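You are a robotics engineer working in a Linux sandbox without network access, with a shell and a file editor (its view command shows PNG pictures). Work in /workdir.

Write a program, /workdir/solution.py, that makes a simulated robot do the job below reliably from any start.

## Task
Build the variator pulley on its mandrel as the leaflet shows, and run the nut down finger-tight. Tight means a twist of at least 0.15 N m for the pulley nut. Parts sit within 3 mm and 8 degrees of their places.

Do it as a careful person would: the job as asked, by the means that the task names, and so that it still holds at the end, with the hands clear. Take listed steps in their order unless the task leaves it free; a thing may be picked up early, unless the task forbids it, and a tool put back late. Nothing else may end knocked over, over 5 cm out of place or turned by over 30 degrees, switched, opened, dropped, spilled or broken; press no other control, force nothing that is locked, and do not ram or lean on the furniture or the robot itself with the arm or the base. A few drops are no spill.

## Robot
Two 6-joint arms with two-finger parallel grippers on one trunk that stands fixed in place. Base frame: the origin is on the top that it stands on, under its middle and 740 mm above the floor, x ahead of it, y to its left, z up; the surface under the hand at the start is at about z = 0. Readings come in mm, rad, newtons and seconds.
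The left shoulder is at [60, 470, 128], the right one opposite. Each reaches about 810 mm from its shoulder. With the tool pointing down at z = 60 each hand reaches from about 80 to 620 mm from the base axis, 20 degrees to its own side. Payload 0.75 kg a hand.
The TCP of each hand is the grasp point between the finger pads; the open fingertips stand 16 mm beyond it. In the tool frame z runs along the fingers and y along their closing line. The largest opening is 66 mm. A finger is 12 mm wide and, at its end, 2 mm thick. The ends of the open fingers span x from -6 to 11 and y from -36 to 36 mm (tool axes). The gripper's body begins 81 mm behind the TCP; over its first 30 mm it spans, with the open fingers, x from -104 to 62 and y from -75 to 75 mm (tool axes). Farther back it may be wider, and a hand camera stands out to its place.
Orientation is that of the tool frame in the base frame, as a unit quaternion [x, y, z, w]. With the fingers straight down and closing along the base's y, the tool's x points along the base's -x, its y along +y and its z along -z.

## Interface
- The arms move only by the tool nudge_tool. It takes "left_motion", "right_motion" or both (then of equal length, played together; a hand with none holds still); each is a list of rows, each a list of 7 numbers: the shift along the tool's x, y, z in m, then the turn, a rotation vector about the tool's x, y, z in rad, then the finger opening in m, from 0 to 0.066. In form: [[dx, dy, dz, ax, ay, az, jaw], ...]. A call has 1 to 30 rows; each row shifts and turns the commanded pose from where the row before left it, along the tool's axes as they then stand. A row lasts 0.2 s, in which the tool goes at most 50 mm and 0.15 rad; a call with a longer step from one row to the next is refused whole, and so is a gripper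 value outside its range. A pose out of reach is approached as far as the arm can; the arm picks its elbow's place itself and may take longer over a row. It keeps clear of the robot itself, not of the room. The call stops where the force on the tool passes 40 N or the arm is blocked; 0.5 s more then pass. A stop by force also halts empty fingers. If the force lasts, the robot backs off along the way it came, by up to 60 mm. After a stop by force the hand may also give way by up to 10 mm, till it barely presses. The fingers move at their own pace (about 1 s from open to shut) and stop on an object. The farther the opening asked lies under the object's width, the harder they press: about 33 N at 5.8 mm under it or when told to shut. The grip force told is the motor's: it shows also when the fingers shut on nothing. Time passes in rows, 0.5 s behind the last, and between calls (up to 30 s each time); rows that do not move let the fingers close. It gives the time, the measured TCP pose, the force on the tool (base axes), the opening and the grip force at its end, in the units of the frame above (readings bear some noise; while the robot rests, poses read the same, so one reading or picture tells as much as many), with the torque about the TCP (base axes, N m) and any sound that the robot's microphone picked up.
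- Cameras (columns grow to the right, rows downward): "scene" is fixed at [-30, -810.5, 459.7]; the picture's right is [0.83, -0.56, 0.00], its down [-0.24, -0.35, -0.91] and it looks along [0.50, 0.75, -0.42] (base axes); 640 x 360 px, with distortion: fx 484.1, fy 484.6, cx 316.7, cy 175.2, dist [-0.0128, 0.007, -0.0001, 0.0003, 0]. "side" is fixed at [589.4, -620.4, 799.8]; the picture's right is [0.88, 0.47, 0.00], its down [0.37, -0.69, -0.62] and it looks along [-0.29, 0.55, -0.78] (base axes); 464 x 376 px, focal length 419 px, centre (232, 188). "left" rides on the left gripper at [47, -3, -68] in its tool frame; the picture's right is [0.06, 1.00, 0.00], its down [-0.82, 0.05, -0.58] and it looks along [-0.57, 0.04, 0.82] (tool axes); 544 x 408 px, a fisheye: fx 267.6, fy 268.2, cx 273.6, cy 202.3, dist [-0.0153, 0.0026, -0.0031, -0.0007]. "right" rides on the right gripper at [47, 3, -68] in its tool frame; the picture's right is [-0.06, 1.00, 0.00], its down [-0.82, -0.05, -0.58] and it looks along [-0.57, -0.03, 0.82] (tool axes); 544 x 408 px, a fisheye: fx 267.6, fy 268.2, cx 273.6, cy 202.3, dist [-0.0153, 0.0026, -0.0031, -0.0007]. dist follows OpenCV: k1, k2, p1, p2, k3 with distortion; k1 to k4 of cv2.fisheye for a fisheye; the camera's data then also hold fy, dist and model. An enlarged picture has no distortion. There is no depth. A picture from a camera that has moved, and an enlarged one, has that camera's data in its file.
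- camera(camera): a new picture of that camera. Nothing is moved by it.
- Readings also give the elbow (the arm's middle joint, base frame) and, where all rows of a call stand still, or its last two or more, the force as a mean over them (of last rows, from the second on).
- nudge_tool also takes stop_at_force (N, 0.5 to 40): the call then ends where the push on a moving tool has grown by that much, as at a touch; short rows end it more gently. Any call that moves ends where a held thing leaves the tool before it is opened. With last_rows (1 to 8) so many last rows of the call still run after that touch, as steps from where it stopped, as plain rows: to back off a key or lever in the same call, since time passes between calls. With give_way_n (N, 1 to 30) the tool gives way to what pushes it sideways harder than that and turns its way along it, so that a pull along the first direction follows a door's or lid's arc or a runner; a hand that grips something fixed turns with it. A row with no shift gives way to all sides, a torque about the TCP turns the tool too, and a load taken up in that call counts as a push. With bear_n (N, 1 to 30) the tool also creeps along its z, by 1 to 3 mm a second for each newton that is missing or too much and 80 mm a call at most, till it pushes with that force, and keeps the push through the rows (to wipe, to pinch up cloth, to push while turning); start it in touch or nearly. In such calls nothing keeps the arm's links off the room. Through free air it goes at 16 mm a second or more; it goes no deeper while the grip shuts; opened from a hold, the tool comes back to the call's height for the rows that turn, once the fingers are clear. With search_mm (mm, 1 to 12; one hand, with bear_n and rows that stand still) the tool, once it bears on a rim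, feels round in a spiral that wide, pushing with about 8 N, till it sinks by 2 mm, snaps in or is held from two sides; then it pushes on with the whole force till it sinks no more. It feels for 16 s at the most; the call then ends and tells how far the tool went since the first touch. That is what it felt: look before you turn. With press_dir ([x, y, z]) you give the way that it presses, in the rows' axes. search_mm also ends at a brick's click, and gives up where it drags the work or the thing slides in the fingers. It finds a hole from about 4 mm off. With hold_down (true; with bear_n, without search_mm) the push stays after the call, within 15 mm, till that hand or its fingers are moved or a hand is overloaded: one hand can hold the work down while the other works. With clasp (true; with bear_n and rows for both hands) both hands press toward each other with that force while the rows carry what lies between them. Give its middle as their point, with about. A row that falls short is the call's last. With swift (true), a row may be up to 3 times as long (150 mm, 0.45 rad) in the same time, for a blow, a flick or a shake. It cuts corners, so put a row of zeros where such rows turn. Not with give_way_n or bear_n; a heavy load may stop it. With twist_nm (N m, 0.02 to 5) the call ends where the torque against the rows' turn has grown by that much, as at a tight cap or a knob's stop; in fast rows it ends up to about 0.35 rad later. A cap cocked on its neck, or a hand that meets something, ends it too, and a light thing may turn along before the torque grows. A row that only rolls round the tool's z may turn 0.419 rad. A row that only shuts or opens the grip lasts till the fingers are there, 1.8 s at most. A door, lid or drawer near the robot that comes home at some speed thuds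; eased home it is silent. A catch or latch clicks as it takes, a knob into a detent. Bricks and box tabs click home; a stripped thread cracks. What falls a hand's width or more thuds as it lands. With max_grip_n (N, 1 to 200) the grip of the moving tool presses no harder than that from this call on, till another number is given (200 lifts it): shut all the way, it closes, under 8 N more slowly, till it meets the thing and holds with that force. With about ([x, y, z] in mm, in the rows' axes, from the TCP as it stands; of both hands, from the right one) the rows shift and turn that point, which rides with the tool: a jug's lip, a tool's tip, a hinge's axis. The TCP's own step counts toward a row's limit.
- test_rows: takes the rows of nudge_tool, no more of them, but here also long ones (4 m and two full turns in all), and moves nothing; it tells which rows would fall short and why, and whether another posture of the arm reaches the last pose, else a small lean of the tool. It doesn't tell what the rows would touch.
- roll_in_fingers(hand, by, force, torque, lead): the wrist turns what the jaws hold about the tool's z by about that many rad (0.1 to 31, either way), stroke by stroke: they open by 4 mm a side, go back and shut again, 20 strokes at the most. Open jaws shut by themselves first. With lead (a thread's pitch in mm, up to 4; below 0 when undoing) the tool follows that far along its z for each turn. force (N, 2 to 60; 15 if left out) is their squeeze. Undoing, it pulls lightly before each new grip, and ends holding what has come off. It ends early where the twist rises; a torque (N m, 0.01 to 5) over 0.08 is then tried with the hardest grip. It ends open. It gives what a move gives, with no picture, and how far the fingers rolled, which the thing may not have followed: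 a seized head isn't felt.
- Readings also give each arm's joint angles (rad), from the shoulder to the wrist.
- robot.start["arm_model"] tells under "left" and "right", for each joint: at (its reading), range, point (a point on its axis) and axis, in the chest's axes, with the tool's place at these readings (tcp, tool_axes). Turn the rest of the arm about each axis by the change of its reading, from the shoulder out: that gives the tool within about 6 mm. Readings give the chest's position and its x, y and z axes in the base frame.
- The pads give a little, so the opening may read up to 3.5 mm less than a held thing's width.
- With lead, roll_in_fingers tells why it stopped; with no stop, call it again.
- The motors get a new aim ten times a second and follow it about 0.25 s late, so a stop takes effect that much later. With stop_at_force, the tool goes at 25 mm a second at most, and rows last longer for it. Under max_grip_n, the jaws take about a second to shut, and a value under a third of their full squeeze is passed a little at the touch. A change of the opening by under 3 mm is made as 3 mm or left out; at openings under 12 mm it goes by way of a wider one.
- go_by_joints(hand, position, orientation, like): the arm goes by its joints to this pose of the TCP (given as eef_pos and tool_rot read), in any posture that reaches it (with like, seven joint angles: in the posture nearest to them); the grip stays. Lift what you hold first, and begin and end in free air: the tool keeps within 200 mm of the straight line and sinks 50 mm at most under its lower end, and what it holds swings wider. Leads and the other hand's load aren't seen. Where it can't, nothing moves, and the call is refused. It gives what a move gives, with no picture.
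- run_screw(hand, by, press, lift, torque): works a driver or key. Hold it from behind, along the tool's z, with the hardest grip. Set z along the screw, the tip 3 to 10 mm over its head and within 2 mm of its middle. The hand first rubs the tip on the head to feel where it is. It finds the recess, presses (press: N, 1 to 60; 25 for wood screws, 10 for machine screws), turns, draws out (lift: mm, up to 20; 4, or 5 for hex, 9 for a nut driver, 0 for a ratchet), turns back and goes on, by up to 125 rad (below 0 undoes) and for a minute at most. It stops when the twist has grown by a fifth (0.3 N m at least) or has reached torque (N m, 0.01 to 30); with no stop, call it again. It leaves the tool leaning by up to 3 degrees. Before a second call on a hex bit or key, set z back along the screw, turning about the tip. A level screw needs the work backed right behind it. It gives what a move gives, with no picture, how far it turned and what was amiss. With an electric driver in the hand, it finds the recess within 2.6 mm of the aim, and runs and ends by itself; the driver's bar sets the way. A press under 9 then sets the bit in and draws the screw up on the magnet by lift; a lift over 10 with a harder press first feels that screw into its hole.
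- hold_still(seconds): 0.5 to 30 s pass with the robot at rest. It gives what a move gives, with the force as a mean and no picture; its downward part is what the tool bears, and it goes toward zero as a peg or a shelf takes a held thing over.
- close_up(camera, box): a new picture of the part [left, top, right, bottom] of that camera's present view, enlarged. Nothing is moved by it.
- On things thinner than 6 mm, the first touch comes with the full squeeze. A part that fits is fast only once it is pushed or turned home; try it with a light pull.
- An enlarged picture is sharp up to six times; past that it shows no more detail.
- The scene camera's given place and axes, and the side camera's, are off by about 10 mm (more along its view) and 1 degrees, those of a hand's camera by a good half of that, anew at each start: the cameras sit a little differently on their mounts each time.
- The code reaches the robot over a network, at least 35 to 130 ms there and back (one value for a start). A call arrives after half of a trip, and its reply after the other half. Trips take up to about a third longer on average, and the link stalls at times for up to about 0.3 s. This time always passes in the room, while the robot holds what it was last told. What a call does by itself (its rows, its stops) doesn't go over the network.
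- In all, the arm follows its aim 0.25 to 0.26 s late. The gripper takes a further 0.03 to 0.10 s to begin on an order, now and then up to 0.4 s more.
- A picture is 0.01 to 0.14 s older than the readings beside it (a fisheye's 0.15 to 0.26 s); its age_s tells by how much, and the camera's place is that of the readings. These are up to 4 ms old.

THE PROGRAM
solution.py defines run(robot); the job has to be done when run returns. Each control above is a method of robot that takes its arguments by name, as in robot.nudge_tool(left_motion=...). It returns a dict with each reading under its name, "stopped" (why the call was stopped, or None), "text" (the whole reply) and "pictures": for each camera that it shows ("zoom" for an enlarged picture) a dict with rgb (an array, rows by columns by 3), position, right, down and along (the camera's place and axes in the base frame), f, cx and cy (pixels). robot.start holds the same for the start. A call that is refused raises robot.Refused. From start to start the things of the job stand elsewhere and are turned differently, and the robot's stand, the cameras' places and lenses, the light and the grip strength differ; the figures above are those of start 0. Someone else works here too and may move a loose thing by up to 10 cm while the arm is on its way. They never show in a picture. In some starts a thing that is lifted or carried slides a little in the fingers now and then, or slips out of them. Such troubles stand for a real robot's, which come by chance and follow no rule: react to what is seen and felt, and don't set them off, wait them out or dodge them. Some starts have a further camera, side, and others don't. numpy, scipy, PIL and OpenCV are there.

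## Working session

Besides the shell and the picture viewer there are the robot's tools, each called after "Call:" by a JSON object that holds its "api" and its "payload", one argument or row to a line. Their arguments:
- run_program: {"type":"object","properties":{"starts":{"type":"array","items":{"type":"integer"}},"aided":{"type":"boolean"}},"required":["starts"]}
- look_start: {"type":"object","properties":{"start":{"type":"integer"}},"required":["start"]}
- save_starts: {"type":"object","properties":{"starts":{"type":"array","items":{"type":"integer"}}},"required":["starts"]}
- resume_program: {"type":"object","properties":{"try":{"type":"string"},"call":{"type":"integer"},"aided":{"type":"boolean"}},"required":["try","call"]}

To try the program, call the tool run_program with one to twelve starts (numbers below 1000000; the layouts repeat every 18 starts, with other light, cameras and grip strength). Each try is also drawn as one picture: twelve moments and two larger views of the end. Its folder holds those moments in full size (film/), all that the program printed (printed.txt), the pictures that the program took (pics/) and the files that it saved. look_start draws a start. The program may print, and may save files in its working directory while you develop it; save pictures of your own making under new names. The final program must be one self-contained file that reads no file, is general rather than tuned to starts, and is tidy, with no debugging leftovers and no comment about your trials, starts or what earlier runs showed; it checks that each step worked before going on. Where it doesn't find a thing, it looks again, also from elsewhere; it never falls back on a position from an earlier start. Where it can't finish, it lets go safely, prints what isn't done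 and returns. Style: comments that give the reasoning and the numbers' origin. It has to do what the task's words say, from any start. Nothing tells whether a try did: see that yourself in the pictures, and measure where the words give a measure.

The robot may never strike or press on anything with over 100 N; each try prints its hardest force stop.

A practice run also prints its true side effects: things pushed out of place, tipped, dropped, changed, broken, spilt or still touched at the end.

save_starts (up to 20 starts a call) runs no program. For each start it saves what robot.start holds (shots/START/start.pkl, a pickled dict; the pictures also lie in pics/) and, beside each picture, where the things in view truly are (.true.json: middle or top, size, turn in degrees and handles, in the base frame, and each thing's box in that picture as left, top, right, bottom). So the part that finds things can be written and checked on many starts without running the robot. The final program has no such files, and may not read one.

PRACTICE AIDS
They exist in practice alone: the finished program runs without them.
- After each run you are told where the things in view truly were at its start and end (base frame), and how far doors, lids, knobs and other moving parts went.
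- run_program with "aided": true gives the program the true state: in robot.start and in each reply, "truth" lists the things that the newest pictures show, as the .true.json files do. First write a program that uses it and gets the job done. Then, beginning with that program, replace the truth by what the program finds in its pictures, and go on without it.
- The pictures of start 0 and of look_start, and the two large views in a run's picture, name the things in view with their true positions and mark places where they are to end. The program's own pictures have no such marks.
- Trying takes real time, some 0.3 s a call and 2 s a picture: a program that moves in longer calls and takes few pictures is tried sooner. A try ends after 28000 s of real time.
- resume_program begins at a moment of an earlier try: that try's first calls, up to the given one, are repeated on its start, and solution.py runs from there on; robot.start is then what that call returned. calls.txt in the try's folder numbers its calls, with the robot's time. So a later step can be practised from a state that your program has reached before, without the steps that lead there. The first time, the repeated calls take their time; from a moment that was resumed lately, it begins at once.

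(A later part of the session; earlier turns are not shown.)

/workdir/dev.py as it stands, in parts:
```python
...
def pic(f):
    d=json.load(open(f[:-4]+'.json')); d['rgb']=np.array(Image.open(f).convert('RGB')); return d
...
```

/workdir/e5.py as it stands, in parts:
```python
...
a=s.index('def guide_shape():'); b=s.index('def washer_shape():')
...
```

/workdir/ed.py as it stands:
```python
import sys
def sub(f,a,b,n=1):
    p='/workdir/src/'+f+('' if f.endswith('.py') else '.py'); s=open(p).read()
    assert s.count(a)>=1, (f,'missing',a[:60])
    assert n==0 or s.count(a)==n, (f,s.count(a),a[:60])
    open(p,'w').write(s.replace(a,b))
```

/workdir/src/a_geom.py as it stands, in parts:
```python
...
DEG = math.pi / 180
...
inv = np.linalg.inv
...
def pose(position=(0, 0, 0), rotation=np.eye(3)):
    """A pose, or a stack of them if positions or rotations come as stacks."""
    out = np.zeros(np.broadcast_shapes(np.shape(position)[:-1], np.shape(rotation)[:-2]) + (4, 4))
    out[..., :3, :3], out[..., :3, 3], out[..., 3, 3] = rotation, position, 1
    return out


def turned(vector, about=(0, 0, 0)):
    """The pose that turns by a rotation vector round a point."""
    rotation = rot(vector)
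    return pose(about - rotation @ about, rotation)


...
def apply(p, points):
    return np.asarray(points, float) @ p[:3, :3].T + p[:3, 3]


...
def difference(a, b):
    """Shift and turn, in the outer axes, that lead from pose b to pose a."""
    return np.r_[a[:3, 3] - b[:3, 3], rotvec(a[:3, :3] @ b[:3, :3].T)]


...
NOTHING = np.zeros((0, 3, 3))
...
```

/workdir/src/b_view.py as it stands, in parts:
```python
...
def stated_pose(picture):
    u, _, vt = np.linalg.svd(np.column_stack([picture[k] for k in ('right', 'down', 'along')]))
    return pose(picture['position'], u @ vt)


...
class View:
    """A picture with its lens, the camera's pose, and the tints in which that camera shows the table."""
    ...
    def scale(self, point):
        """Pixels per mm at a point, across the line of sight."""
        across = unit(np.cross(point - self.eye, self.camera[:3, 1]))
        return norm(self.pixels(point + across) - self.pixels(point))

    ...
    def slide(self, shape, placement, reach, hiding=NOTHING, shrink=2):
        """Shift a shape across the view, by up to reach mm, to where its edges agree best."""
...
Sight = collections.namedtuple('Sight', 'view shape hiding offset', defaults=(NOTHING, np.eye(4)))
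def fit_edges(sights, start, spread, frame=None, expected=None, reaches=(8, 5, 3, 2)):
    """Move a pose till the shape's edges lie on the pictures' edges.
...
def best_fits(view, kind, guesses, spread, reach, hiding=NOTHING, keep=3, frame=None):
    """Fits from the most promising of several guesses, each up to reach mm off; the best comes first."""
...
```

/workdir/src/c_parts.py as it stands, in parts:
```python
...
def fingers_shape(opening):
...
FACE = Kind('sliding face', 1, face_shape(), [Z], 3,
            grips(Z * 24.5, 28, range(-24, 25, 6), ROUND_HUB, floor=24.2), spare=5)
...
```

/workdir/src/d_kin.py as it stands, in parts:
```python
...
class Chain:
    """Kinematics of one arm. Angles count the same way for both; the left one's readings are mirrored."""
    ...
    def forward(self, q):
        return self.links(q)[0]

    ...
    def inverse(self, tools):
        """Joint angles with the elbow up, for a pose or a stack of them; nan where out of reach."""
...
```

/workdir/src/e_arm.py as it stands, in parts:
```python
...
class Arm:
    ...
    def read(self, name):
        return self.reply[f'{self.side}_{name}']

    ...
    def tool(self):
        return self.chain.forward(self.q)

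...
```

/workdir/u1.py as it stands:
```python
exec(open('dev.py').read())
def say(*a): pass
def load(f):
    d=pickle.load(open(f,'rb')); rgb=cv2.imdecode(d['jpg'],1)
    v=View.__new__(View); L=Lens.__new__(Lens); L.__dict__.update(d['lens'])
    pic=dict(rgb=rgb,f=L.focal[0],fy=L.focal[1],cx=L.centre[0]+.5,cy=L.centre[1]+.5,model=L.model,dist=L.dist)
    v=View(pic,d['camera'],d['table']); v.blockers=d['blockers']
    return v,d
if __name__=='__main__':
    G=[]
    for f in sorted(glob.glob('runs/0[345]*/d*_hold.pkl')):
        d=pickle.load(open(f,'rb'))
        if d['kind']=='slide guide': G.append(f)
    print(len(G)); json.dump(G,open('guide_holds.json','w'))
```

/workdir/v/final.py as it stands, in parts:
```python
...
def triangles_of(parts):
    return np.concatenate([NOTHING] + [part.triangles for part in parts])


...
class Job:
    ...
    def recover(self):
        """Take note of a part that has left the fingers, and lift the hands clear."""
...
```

```bash
cd /workdir; cat src/i_chart.py src/l_plan.py
```

```text
# --------------------------------------------------------------------------
# Wide pictures laid flat on the table, to see roughly where things are.
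# --------------------------------------------------------------------------

CELL, CHART_Z = 2, 10.0    # mm; the plane is at half a small part's height
CELLS = np.stack(np.meshgrid(*(c + np.arange(0, e, CELL) for c, e in zip(CORNER, EXTENT)), CHART_Z, indexing='ij'),
                 axis=-1)[:, :, 0]
UNSEEN, TABLE, WOOD, BLUE, RED, BRASS, GREY, WHITE = range(8)
Blob = collections.namedtuple('Blob', 'place size colour doubt')


def disc(radius):
    return cv2.getStructuringElement(cv2.MORPH_ELLIPSE, (2 * round(radius / CELL) + 1,) * 2)


def paint(polygons):
    """The cells under polygons given in the base frame."""
    mask = np.zeros(CELLS.shape[:2], np.uint8)
    for corners in np.int32(np.round((polygons[..., :2] - CORNER)[..., ::-1] * 16 / CELL)):
        cv2.fillConvexPoly(mask, corners, 1, shift=4)
    return mask


class Chart:
    def __init__(self, hand):
        if hand.read('grip_width') < FULL_OPENING - 3:
            hand.set_fingers(FULL_OPENING)
        self.hand, self.angles, self.view = hand, hand.angles, hand.look()
        self.lay_flat()

    def lay_flat(self):
        """Sort each cell by its colour. The greenest third of the picture is taken to be the table."""
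        hand, view = self.hand, self.view
        tool = hand.chain.forward(self.angles + hand.chain.offsets)
        view.camera = tool @ hand.mount
        view.blockers = apply(tool, fingers_shape(FULL_OPENING).triangles)
        pixels = view.pixels(CELLS)
        fingers = np.zeros(view.rgb.shape[:2], np.uint8)
        for side in (-1, 1):    # each finger hides its outline and the picture's corner below it
            rings = np.vstack([finger_ring(FULL_OPENING, side, back) for back in range(0, 71, 10)])
            outline = view.pixels(apply(tool, rings))
            outline = np.vstack([outline, view.lens.size * (0.5 + side / 2, 1), view.lens.size * (0.5 + side / 4, 1)])
            cv2.fillConvexPoly(fingers, cv2.convexHull(np.int32(outline)), 1)
        self.steepness = -unit(CELLS - view.eye)[..., 2]
        seen = (view.lens.shows(pixels) & (self.steepness > 0.5)
                & (lookup(cv2.dilate(fingers, np.ones((15, 15))), pixels) == 0))
        tints = view.tints(pixels)[seen]
        view.table = view.table + np.median(tints[tints[:, 0] <= np.percentile(tints[:, 0], 35)], axis=0)
        pale, warm, bright = np.moveaxis(view.tints(pixels), -1, 0)
        # Stains on the table are pale by up to 0.07, bare metal and paper by 0.15 to 0.2.
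        self.colours = np.select([~seen, (pale > 0.3) & (warm > 0.5), (warm > 0.35) & (pale < 0.05), warm > 0.33,
                                  (warm < -0.35) & (bright + pale + warm / 2 < 0.3), pale < 0.1, bright > 0.2],
                                 [UNSEEN, RED, BRASS, WOOD, BLUE, TABLE, WHITE], GREY)

    def covered(self, triangles):
        """The cells that these triangles stand in front of."""
        eye = self.view.eye
        drop = np.maximum(eye[2] - triangles[..., 2:], 40)
        return paint(eye + (triangles - eye) * (eye[2] - CHART_Z) / drop)

    def blobs(self, known):
        """Patches that are neither the table, a tray nor one of the known things."""
        free = cv2.dilate(self.covered(known), disc(6)) == 0
        near_edge = cv2.dilate(np.uint8((self.colours == UNSEEN) | ~free), disc(2)) > 0
        for colour, mask in ((RED, self.colours == RED), (BRASS, self.colours == BRASS), (GREY, self.colours >= GREY)):
            mask = cv2.morphologyEx(np.uint8(mask & free), cv2.MORPH_CLOSE, disc(2))
            mask = cv2.morphologyEx(mask, cv2.MORPH_OPEN, disc(2))
            count, labels, stats, middles = cv2.connectedComponentsWithStats(mask)
            for i in range(1, count):
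                area, size = stats[i, 4] * CELL ** 2, int(stats[i, 2:4].max()) * CELL
                # From a guide seen end on to the sliding face seen aslant; stains and cracks are long and thin.
                if area > max(110, 0.25 * size ** 2) and size < 170:
                    cell = tuple(np.int32(np.round(middles[i][::-1])))
                    doubt = (1 - self.steepness[cell]) + near_edge[labels == i].any() + 2 * (area < 170)
                    yield Blob(CELLS[cell], size, colour, doubt)


def mosaic(charts, hiding=NOTHING):
    """Each cell's colour from the chart that sees it most steeply, past what hides it."""
    colours = np.array([np.where(cv2.dilate(chart.covered(hiding), disc(6)), UNSEEN, chart.colours)
                        for chart in charts])
    best = np.argmax(np.where(colours == UNSEEN, 0, [chart.steepness for chart in charts]), axis=0)
    return np.take_along_axis(colours, best[None], 0)[0]


def find_pattern(mask, pattern, yaws):
    """How well, and at what pose, a pattern of wanted (1) and unwanted (-1) cells fits best."""
    mask = np.float32(mask[::2, ::2])
    offsets = np.stack(np.meshgrid(*[np.arange(-66, 67) * 2 * CELL] * 2, 0, indexing='ij'), axis=-1)[:, :, 0]
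    best = 0.0, None
    for yaw in yaws:
        x, y, _ = np.moveaxis(offsets @ spin(Z, yaw), -1, 0)
        weights = np.float32(pattern(x, y))
        score = cv2.filter2D(mask, -1, weights / np.sum(weights > 0), borderType=cv2.BORDER_CONSTANT)
        if score.max() > best[0]:
            best = score.max(), upright(CELLS[::2, ::2].reshape(-1, 3)[score.argmax()] * (1, 1, 0), yaw)
    return best


def base_pattern(x, y):
    """The mandrel's blue base, with the fixed face over its middle."""
    outside, radius = np.maximum(abs(x) - 64, abs(y) - 74), np.hypot(x, y)
    return 1.0 * ((outside < 0) & (radius > 56)) - (radius < 40) - ((outside > 2) & (outside < 16))


def tray_pattern(x, y):
    """The narrow tray's board, with bare table round it."""
    outside = np.maximum(abs(x) - 25, abs(y) - 107)
    return 1.0 * (outside < 0) - ((outside > 2) & (outside < 16))


def foot_pattern(x, y):
    """The leaflet's lower margin, with bare table before it and beside it."""
    return (1.0 * ((x > 0) & (x < 24) & (abs(y) < 208)) - ((x < 0) & (x > -20) & (abs(y) < 208))
            - ((x > 0) & (x < 40) & (abs(y) > 220) & (abs(y) < 255)))


def ground_heights(colours, mandrel):
    """Heights of what parts may stand on, and of the walls round the table."""
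    trays = cv2.morphologyEx(np.uint8(np.isin(colours, (WOOD, RED, BRASS))), cv2.MORPH_CLOSE, disc(8))
    ground = TRAY_Z * cv2.morphologyEx(trays, cv2.MORPH_OPEN, disc(12))
    ground = np.maximum(ground, 9.6 * paint(apply(mandrel.pose, rectangle(-65, 65, -75, 75, 0))[None]))
    table = cv2.morphologyEx(np.uint8(colours == TABLE), cv2.MORPH_OPEN, disc(16))
    inside = cv2.fillConvexPoly(np.zeros_like(table), cv2.convexHull(cv2.findNonZero(table)), 1)
    # Next to the robot the table ends in the open.
    ground[(inside == 0) & (CELLS[..., 0] > 420) | (CELLS[..., 1] > 620)] = 600
    return np.float32(np.kron(ground, np.ones((CELL, CELL))))


# --------------------------------------------------------------------------
# Choosing hand and grip. Where no grip does for both picking up and building
# in, the part is set down on the way, to change hands or to be turned.
# --------------------------------------------------------------------------

SNUG = 4            # mm by which the fingers open wider than the part where room is short
SLACK = 2           # mm that the fingers may come to rest higher than planned
HOVER = 25          # mm above a part, or above its place, at which the hand stops to look
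CROWDED = 105       # mm from the mandrel, within which the sliding face may stand in the fingers' way
STOP_COST = 4.0     # setting a part down is worth as much as leaning the hand by 60 degrees once
SEAT_WEIGHT = 3     # building in is finer work than picking up

# Where no grip has room, the fingers come askew, round their own line or leaning sideways, and open
# wider; and the gripper's body may come closer to things by some leeway.
Skew = collections.namedtuple('Skew', 'turn wider leeway cost')
SQUARE = Skew(np.eye(4), 0, 0, 0)
SKEWS = [Skew(turned(X * lean * DEG, TIP[:3, 3]) @ turned(TIP[:3, 2] * yaw * DEG, TIP[:3, 3]),
              round(abs(lean) / 5 + min(abs(yaw), 25) / 5), 4, 2 + abs(lean) / 5 + abs(yaw) / 15)
         for lean in (0, -15, 15) for yaw in (0, -15, 15, -30, 30)]

# A part that no grip reaches is drawn in with the ramp plate, held on edge as a scraper.
SCRAPE = 80         # mm by which it is drawn
BLADE = np.array([polar(r, a * DEG) + Z * z for r in range(23, 45, 3) for a in range(0, 360, 4) for z in (0, 4)])
SCRAPER_GRIPS = np.flatnonzero(PLATE.grips[:, 2, 0] > math.sin(29 * DEG))    # with the rim far out on the camera's side
SCRAPER_LEANS = spin(Y, -np.arange(50, 86, 2) * DEG) @ DOWN
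# Where the rim's lowest point may go: behind the part and beside it.
# Off its middle the rim is higher, so those places come last.
RIM_PLACES = sorted(itertools.product((26, 23, 20), range(-28, 29, 2), [ROOMY]), key=lambda place: abs(place[1]))

# The cost of the whole way, the part's pose to go by, and the number of the grip.
Pick = collections.namedtuple('Pick', 'cost plan hand placement grip skew')


class Plan:
    def __init__(self, hands, room, part, seat, entry):
        self.hands, self.room, self.part, self.kind, self.seat, self.entry = hands, room, part, part.kind, seat, entry
        self.heights = room.heights(part)

    def efforts(self, hand, places, grips, widths, rise=0, leeway=0):
        """Cost of holding the part at each place, in each of its like poses, with each grip."""
        tools = places[:, None, None] @ self.kind.symmetries[:, None] @ grips
        cost = np.full(tools.shape[:3], np.inf)
        sane = (tools[..., 2, 2] < -0.45) & (abs(tools[..., 2, 1]) < 0.3)    # from above, closing about level
        cost[sane] = np.maximum(hand.chain.strain(tools[sane]), hand.chain.strain(raised(tools[sane], rise + 6)))
        # Higher up the hand may lean where the arm is too short, but no joint may come to its end.
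        hover = hand.chain.inverse(raised(tools[sane], max(rise + 20, HOVER + self.kind.radius)))
        cost[sane] += np.where(hand.chain.allows(hover) | np.isnan(hover[:, ELBOW]), 0, np.inf)
        for width in set(widths):
            free = np.isfinite(cost) & (widths == width)
            if free.any():
                tight = self.heights.hand_overlap(tools[free], width + SNUG, TIGHT, leeway)
                roomy = self.heights.hand_overlap(tools[free], width + self.kind.spare, ROOMY)
                cost[free] += np.where(tight <= SLACK, 0.3 * tight.clip(0) + 0.06 * roomy.clip(0, 10), np.inf)
        for failed in hand.failures:
            cost += 3.0 * ((np.linalg.norm(tools[..., :3, 3] - failed[:3, 3], axis=-1) < 20)
                           & (np.sum(tools[..., :3, :3] * failed[:3, :3], axis=(-1, -2)) > 1 + 2 * math.cos(25 * DEG)))
        return cost

    def for_all_grips(self, places, rise=0, skew=SQUARE):
        grips, widths = self.kind.grips @ skew.turn, self.kind.widths + skew.wider
        return np.array([self.efforts(hand, places, grips, widths, rise, skew.leeway) for hand in self.hands])

    def direct(self):
        """Cost of building the part in, by hand and grip."""
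        cost = SEAT_WEIGHT * self.for_all_grips(self.seat[None], self.entry).min(axis=(1, 2))
        cost[:, self.kind.final:] = np.inf
        return cost

    def room_at(self, points):
        """How much bare table the part would have round it at some points."""
        clear = cv2.distanceTransform(np.uint8(self.heights.maps[0] < 1), cv2.DIST_L2, 5)
        return clear[cells_of(points)] - self.kind.radius

    def free_spots(self):
        """Places on the bare table, the best first; closest together where both hands reach."""
        grid = np.array(list(itertools.product(range(130, 480, 10), range(-340, 341, 10), [0])))
        room = self.room_at(grid)
        room[np.linalg.norm(grid - self.room.mandrel.pose[:3, 3], axis=1) < CROWDED] = 0
        reach = np.max([np.linalg.norm(grid - hand.chain.shoulder, axis=1) for hand in self.hands], axis=0)
        spots = []
        for i in np.argsort(reach - 2 * np.minimum(room, 40)):
            if room[i] > 8 and all(norm(grid[i] - spot) > 45 + 0.4 * abs(spot[1]) for spot in spots):
                spots.append(grid[i])
        return spots

    def stops(self):
        """Poses on the table, what it costs from each of them on, and what it costs on from each hand and grip."""
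        kind = self.kind
        places = np.concatenate([np.zeros((0, 4, 4))] + [kind.resting(up, spot, 30 * DEG) for spot in self.free_spots()
                                                         for up in kind.rests[:kind.steady]])
        there, onward = self.for_all_grips(places).min(axis=2), self.direct
        for _ in range(4):
            values = STOP_COST + (there + onward[:, None]).min(axis=(0, 2))
            onward = np.minimum(onward, (there + values[:, None]).min(axis=1, initial=np.inf))
        return places, values, onward

    def first_grip(self, indirect, skew=SQUARE):
        """The cheapest way to begin, straight to the seat or by way of the table."""
        cost = (self.for_all_grips(self.part.pose[None], skew=skew)[:, 0]
                + (self.stops[2] if indirect else self.direct)[:, None])
        cost += np.array([0.3 * hand.parked for hand in self.hands])[:, None, None]
        hand, same, grip = np.unravel_index(cost.argmin(), cost.shape)
        return Pick(cost.min() + skew.cost, self, self.hands[hand],
                    self.part.pose @ self.kind.symmetries[same], grip, skew)

    def grip_as(self, hand, grips):
        """The cheapest way for one hand to take the part with one of some grips."""
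        cost = self.efforts(hand, self.part.pose[None], self.kind.grips[grips], self.kind.widths[grips], self.entry)[0]
        same, grip = np.unravel_index(cost.argmin(), cost.shape)
        return Pick(cost.min(), self, hand, self.part.pose @ self.kind.symmetries[same], grips[grip], SQUARE)

    def is_stranded(self):
        """Whether the part is beyond all grips of both hands."""
        return all(self.for_all_grips(self.part.pose[None], skew=skew).min() == np.inf for skew in SKEWS)

    def scraping(self, hand, hold):
        """A tool pose that sets the held plate's rim down behind the part, and shifts that draw it toward the wrist."""
        blade, fingers = apply(hold, BLADE), finger_points(round(PLATE.widths[0]))
        foot, with_part = self.part.middle * (1, 1, 0), self.room.heights(hand.load)

        def clear(tools, heights):
            return max(heights.overlap(tools, points, margin).max()
                       for points, margin in ((blade, 2 * TIGHT), (fingers, ROOMY), (BODY, TIGHT))) <= 0

        turns = spin(Z, np.arange(0, 360, 2) * DEG)
        ways = -turns[:, None, :, 0] * np.arange(0, SCRAPE, 2.5)[:, None]
        room, inward = self.room_at(foot + ways), unit(hand.parking[:3, 3] * (1, 0.5, 0) - foot)
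        good = (ways[:, -1] @ inward > SCRAPE / 2) & (room.min(axis=1) >= min(room[0, 0] - 4, 10))
        turns, ways = turns[good], ways[good]
        on_rim = pose([-lean @ blade[np.argmin(blade @ lean[2])] for lean in SCRAPER_LEANS], SCRAPER_LEANS)
        for place in RIM_PLACES:
            tools = (pose(foot, turns) @ pose(place))[:, None] @ on_rim
            for turn, lean in zip(*np.nonzero(hand.chain.allows(hand.chain.inverse(tools), 0.5))):
                tool = tools[turn, lean]
                if clear(tool[None], with_part) and clear(pose(ways[turn]) @ tool, self.heights):
                    say('  scrape', place, tool[:3, 3], 'az %.0f lean %.0f' % (heading(tool[:, 2]) / DEG, angle_between(tool[:3, 2], -Z) / DEG), hand.chain.inverse(tool) - hand.chain.offsets)  # DBG
                    # The rim needs no margin toward the table, and the box round the camera has 4 mm to spare there.
                    return raised(tool, 1 - ROOMY), ways[turn]
        raise Setback(f'a {self.kind.name} is out of reach')

    def as_held(self, hand, places, rise=0):
        """Cost of taking the part, as it is really held, to each place in each of its like poses."""
        return self.efforts(hand, places, inv(hand.hold)[None], self.kind.widths[[hand.grip]], rise)[..., 0]

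    def best_stop(self, hand, values):
        """The cost and the pose of the best place to set the held part down, given the cost on from each."""
        places = self.stops[0]
        cost = self.as_held(hand, places) + np.reshape(values, (-1, 1))
        if cost.min(initial=np.inf) == np.inf:
            return np.inf, None
        stop, same = np.unravel_index(cost.argmin(), cost.shape)
        return cost.min(), places[stop] @ self.kind.symmetries[same]

    def any_stop(self, hand):
        """Somewhere to put the held part; if it can't be stood on a face, then as it hangs."""
        cost, place = self.best_stop(hand, 0)
        if cost < np.inf:
            return place
        place = hand.tool @ hand.hold
        corners = apply(place, self.kind.corners)
        places = pose(self.free_spots() - np.r_[corners[:, :2].mean(axis=0), corners[:, 2].min()]) @ place
        return places[np.argmin(self.as_held(hand, places)[:, 0].clip(0, 99) + 0.3 * np.arange(len(places)))]

    def destination(self, hand, regrip):
        """Where to take the held part, and whether that is its seat."""
        cost = SEAT_WEIGHT * self.as_held(hand, self.seat[None], self.entry)[0]
        if regrip or hand.grip >= self.kind.final:
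            cost += np.inf
        if cost.min() > STOP_COST:
            by_stop, place = self.best_stop(hand, self.stops[1])
            if by_stop < cost.min():
                return place, False
        if cost.min() == np.inf:
            return self.any_stop(hand), False
        return self.seat @ self.kind.symmetries[cost.argmin()], True
```

```bash
cd /workdir; ls runs/053_start1008/pics | sed -n 1,400p | grep -v json | tr '\n' ' ' | cut -c1-1500; echo; grep -n "survey" runs/053_start1008/out.txt | cut -c900-1500; grep -n "close_up\|camera" runs/053_start1008/calls.txt | sed -n 35,60p | cut -c1-160; ls shots | head -30 | tr '\n' ' '
```

```text
000_left.png 000_right.png 000_scene.png 000_side.png 006_zoom.png 008_zoom.png 012_zoom.png 014_zoom.png 017_left.png 019_left.png 021_left.png 024_left.png 028_right.png 030_right.png 032_right.png 035_right.png 038_zoom.png 040_zoom.png 044_zoom.png 048_zoom.png 052_zoom.png 058_zoom.png 060_zoom.png 064_zoom.png 066_zoom.png 070_zoom.png 075_zoom.png 079_zoom.png 081_zoom.png 085_zoom.png 087_zoom.png 089_zoom.png 092_zoom.png 094_zoom.png 096_zoom.png 098_zoom.png 101_zoom.png 103_zoom.png 108_zoom.png 113_zoom.png 115_zoom.png 118_zoom.png 120_zoom.png 123_zoom.png 126_zoom.png 135_zoom.png 137_zoom.png 148_zoom.png 157_zoom.png 159_zoom.png 161_zoom.png 181_zoom.png 186_zoom.png 196_zoom.png 206_zoom.png 222_zoom.png 226_zoom.png 231_zoom.png 238_zoom.png 248_right.png 250_zoom.png 253_zoom.png 262_zoom.png 265_zoom.png 267_zoom.png 284_zoom.png 287_zoom.png 295_zoom.png 298_zoom.png 300_zoom.png 310_zoom.png 312_zoom.png 320_zoom.png 324_zoom.png 326_zoom.png 336_zoom.png 338_zoom.png 347_zoom.png 350_zoom.png 352_zoom.png 362_zoom.png 365_zoom.png 374_zoom.png 377_zoom.png 379_zoom.png 390_zoom.png 394_zoom.png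 402_zoom.png 404_zoom.png 406_zoom.png 416_zoom.png 420_zoom.png 428_zoom.png 430_zoom.png 432_zoom.png 443_zoom.png 447_zoom.png 455_zoom.png 457_zoom.png 466_zoom.png 475_zoom.png 478_zoom.png 480_zoom.png 499_zoom.png 501_zoom.png 510_zoom.png 512_zoom.png 514_zoom.png 527_zoom.png 529_zoom.png 537_zoom.png 541_zoom.png 543_zoom.png 554_zoom.png 558_zoom.pn


88:88 196.8 s close_up
92:92 206.5 s close_up
94:94 212.4 s close_up
96:96 219.2 s close_up
98:98 229.2 s close_up
100:100 235.7 s close_up
103:103 247.2 s close_up
111:111 254.8 s close_up
113:113 258.1 s close_up
123:123 275.8 s close_up
131:131 283.4 s close_up
133:133 286.3 s close_up
135:135 287.6 s close_up
154:154 304.7 s close_up
158:158 319.9 s close_up
167:167 350.4 s close_up
176:176 374.3 s close_up
192:192 390.8 s close_up
195:195 398.3 s close_up
200:200 406.7 s close_up
206:206 418.9 s close_up
216:216 432.0 s camera
218:218 435.1 s close_up
220:220 452.5 s close_up
229:229 462.0 s close_up
232:232 467.3 s close_up
0 1 10 11 12 13 14 15 16 17 2 3 4 5 6 7 8 9 
```

```bash
cd /workdir; cat > h2.py <<'E'
exec(open('u1.py').read().split("if __name__")[0])
R='runs/053_start1008/'
room=pickle.load(open(R+'room.pkl','rb')); start=pickle.load(open('shots/0/start.pkl','rb'))
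ch=Chain(start,'right')
v,d=load(R+'d020_hold.pkl'); print(d['kind']); mount=inv(d['tool'])@d['camera']
A=pickle.load(open(R+'arm.pkl','rb'))
p=pic(R+'pics/161_zoom.png') ; cv2.imwrite('v/a.png',np.hstack([pic(R+'pics/%d_zoom.png'%n)['rgb'][...,::-1] for n in (159,161,181,186,196)]))
print({k:p[k] for k in p if k!='rgb'})
E
OMP_NUM_THREADS=1 python h2.py
```

```text
steel bush
{'position': [354.8, -137.4, 220.5], 'right': [-0.6572, 0.753, -0.0326], 'down': [0.6002, 0.549, 0.5817], 'along': [0.4559, 0.3627, -0.8128], 'f': 804.6, 'cx': 246.3, 'cy': 496.3, 'age_s': 0.19}
```

View /workdir/v/a.png

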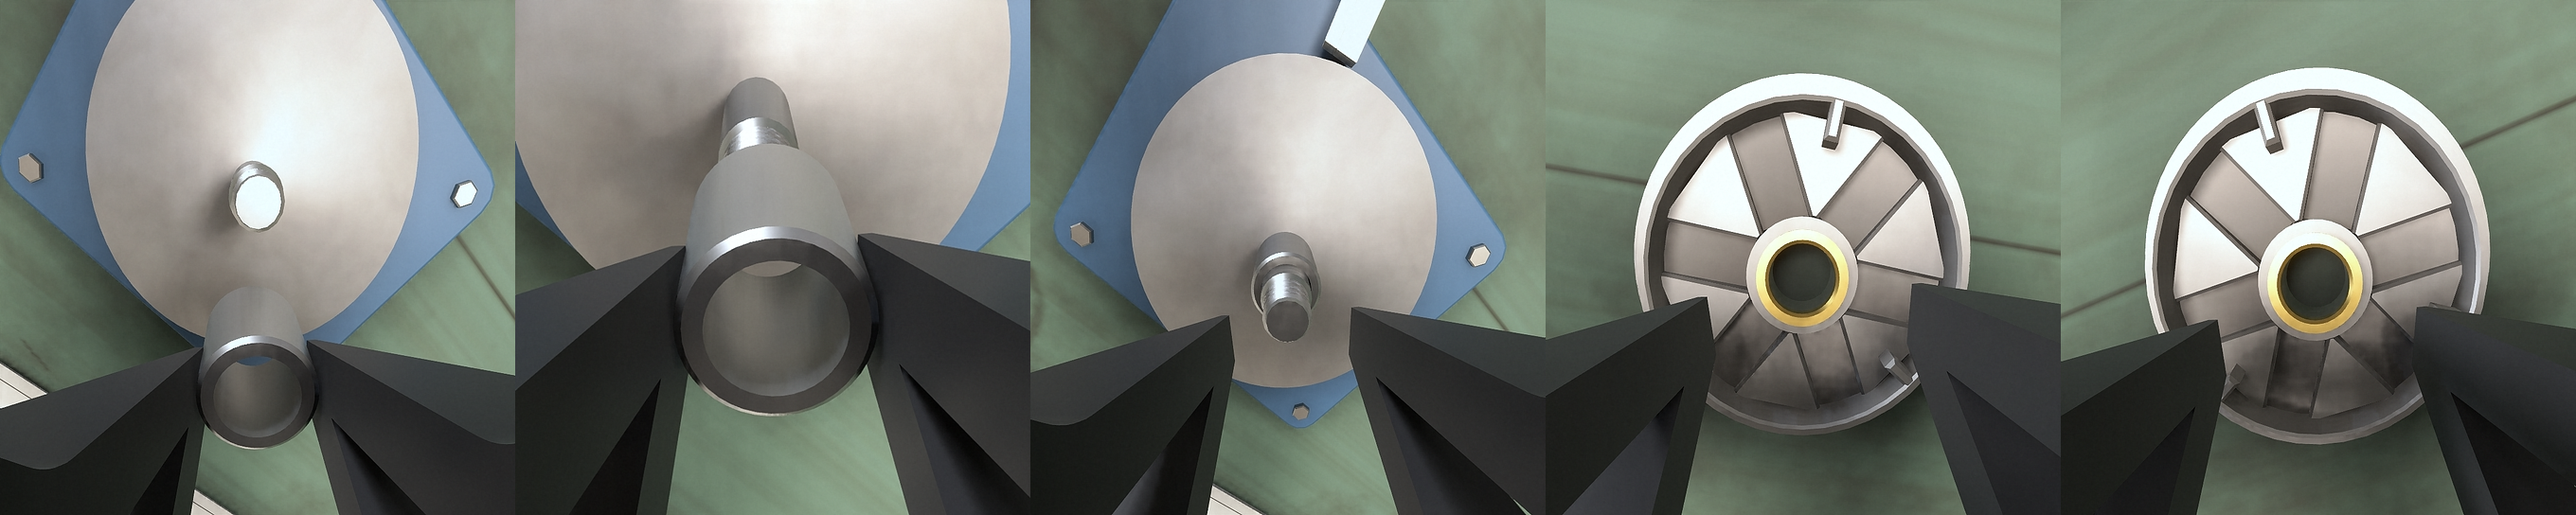

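```bash
cd /workdir; cat > h2.py <<'E'
exec(open('u1.py').read().split("if __name__")[0])
R='runs/053_start1008/'
room=pickle.load(open(R+'room.pkl','rb')); start=pickle.load(open('shots/0/start.pkl','rb'))
ch=Chain(start,'right')
v,d=load(R+'d020_hold.pkl'); mount=inv(d['tool'])@d['camera']
s0=json.load(open(R+'pics/000_right.json'))
stool=pose(start['right_eef_pos'],Rotation.from_quat(start['right_tool_rot']).as_matrix()); smount=inv(stool)@stated_pose(start['pictures']['right'])
face=[p for n,p in room['things'] if n=='sliding face'][0]
for n in (186,196):
    p=pic(R+'pics/%d_zoom.png'%n)
    q=ch.inverse(stated_pose(p)@inv(smount))+room['offsets'][1]; tool=ch.forward(q)
    view=View(p,tool@mount,d['table']); view.blockers=apply(tool,fingers_shape(33).triangles)
    mid=apply(face,FACE.middle)
    G=[turned(Z*a*DEG,mid)@face for a in (0,-8,8)]
    for f in best_fits(view,FACE,G,[12,12,3,3,3,8],12,keep=3): print(n,round(f.match,2),round(f.support),difference(f.pose,face)/[1,1,1,DEG,DEG,DEG])
    shrink = int(np.clip(round(FACE.radius * view.scale(mid) / 35), 2, 6)); print(shrink,view.scale(mid))
    for g in G:
        s,st=view.slide(FACE.shape,g,12,NOTHING,shrink)
        for reaches in [(4*shrink,3*shrink,2*shrink,4,3,2),(2*shrink,shrink,4,3,2)]:
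            f=fit_edges([Sight(view,FACE.shape)],st,[12,12,3,3,3,8],pose(apply(st,FACE.middle)),g,reaches=reaches)
            print('   ',round(s,2),difference(st,face)[:3],reaches,round(f.match,2),round(f.support),difference(f.pose,face)/[1,1,1,DEG,DEG,DEG])
E
OMP_NUM_THREADS=1 python h2.py
```

```text
186 0.83 357 [-0.26 -2.94 -1.61 -0.47 -0.14  0.01]
186 0.58 161 [-1.69 -2.64 -6.8  -0.78  4.66  0.75]
186 0.58 160 [-1.69 -2.6  -6.8  -0.69  4.65  0.76]
5 3.281851750373588
    0.84 [-0.91 -3.01 -0.17] (20, 15, 10, 4, 3, 2) 0.58 160 [-1.69 -2.6  -6.8  -0.69  4.65  0.76]
    0.84 [-0.91 -3.01 -0.17] (10, 5, 4, 3, 2) 0.82 356 [-0.25 -2.94 -1.61 -0.48 -0.15  0.01]
    0.69 [ 0.42 -2.81 -0.05] (20, 15, 10, 4, 3, 2) 0.58 161 [-1.69 -2.64 -6.8  -0.78  4.66  0.75]
    0.69 [ 0.42 -2.81 -0.05] (10, 5, 4, 3, 2) 0.63 190 [-0.25 -2.95 -1.63 -0.48 -0.14 -5.82]
    0.74 [-1.12 -1.61 -0.11] (20, 15, 10, 4, 3, 2) 0.83 357 [-0.26 -2.94 -1.61 -0.47 -0.14  0.01]
    0.74 [-1.12 -1.61 -0.11] (10, 5, 4, 3, 2) 0.63 179 [-0.27 -2.97 -1.62 -0.61 -0.16  5.57]
196 0.81 357 [-0.94 -2.91 -1.45 -0.51 -0.08 -0.03]
196 0.81 357 [-0.94 -2.91 -1.45 -0.51 -0.07 -0.03]
196 0.59 166 [-2.36 -3.24 -6.45  0.12  4.58 -0.79]
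5 3.366857309348574
    0.83 [-1.   -2.57  0.06] (20, 15, 10, 4, 3, 2) 0.81 357 [-0.94 -2.91 -1.45 -0.51 -0.07 -0.03]
    0.83 [-1.   -2.57  0.06] (10, 5, 4, 3, 2) 0.81 357 [-0.94 -2.91 -1.45 -0.51 -0.07 -0.02]
    0.71 [ 0.71 -1.73  0.11] (20, 15, 10, 4, 3, 2) 0.59 166 [-2.36 -3.24 -6.45  0.12  4.58 -0.79]
    0.71 [ 0.71 -1.73  0.11] (10, 5, 4, 3, 2) 0.64 187 [-0.96 -2.93 -1.45 -0.61 -0.06 -6.45]
    0.69 [-0.01 -0.    0.  ] (20, 15, 10, 4, 3, 2) 0.81 357 [-0.94 -2.91 -1.45 -0.51 -0.08 -0.03]
    0.69 [-0.01 -0.    0.  ] (10, 5, 4, 3, 2) 0.45 43 [-1.62 -2.98 -3.6  -5.87  4.69  5.12]
```

```bash
cd /workdir; python - <<'E'
from ed import sub
sub('n_job',"[12, 12, 3, 3, 3, 8], 12, triangles_of(near), keep=2)[0]","[12, 12, 3, 3, 3, 8], 12, triangles_of(near))[0]")
sub('n_job',"""                    break
                except Setback:
                    self.recover()""","""                    break
                except (Setback, hand.robot.Refused):
                    self.recover()""")
E
cp -r src old/src_054; python final.py solution.py; python -c "import ast;ast.parse(open('solution.py').read())"; tail -15 solution.py
```

```text
unused top []
unused attrs set()
UNDEFINED i top
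UNDEFINED lean top
UNDEFINED ways top
UNDEFINED way top
UNDEFINED roll top
UNDEFINED a top
UNDEFINED yaw top
UNDEFINED r top
UNDEFINED z top
2443 lines; over 130: [] over 120: 0
[]
                if self.stack.confirms(self.stack.look(hand), part):
                    return
        self.lose(part, part.middle)
        raise Setback('it is not in its seat')


def run(robot):
    job = Job(robot)
    try:
        job.run()
    except (GivenUp, Setback, robot.Refused) as reason:
        left = collections.Counter(seat.kind.name for seat in (job.stack.empty_seats() if job.stack else SEATS))
        print(f'Not done: {reason}. Still to do:', *(f'{n} x {name},' for name, n in left.items()),
              'tightening the nut.')
    job.withdraw()
```

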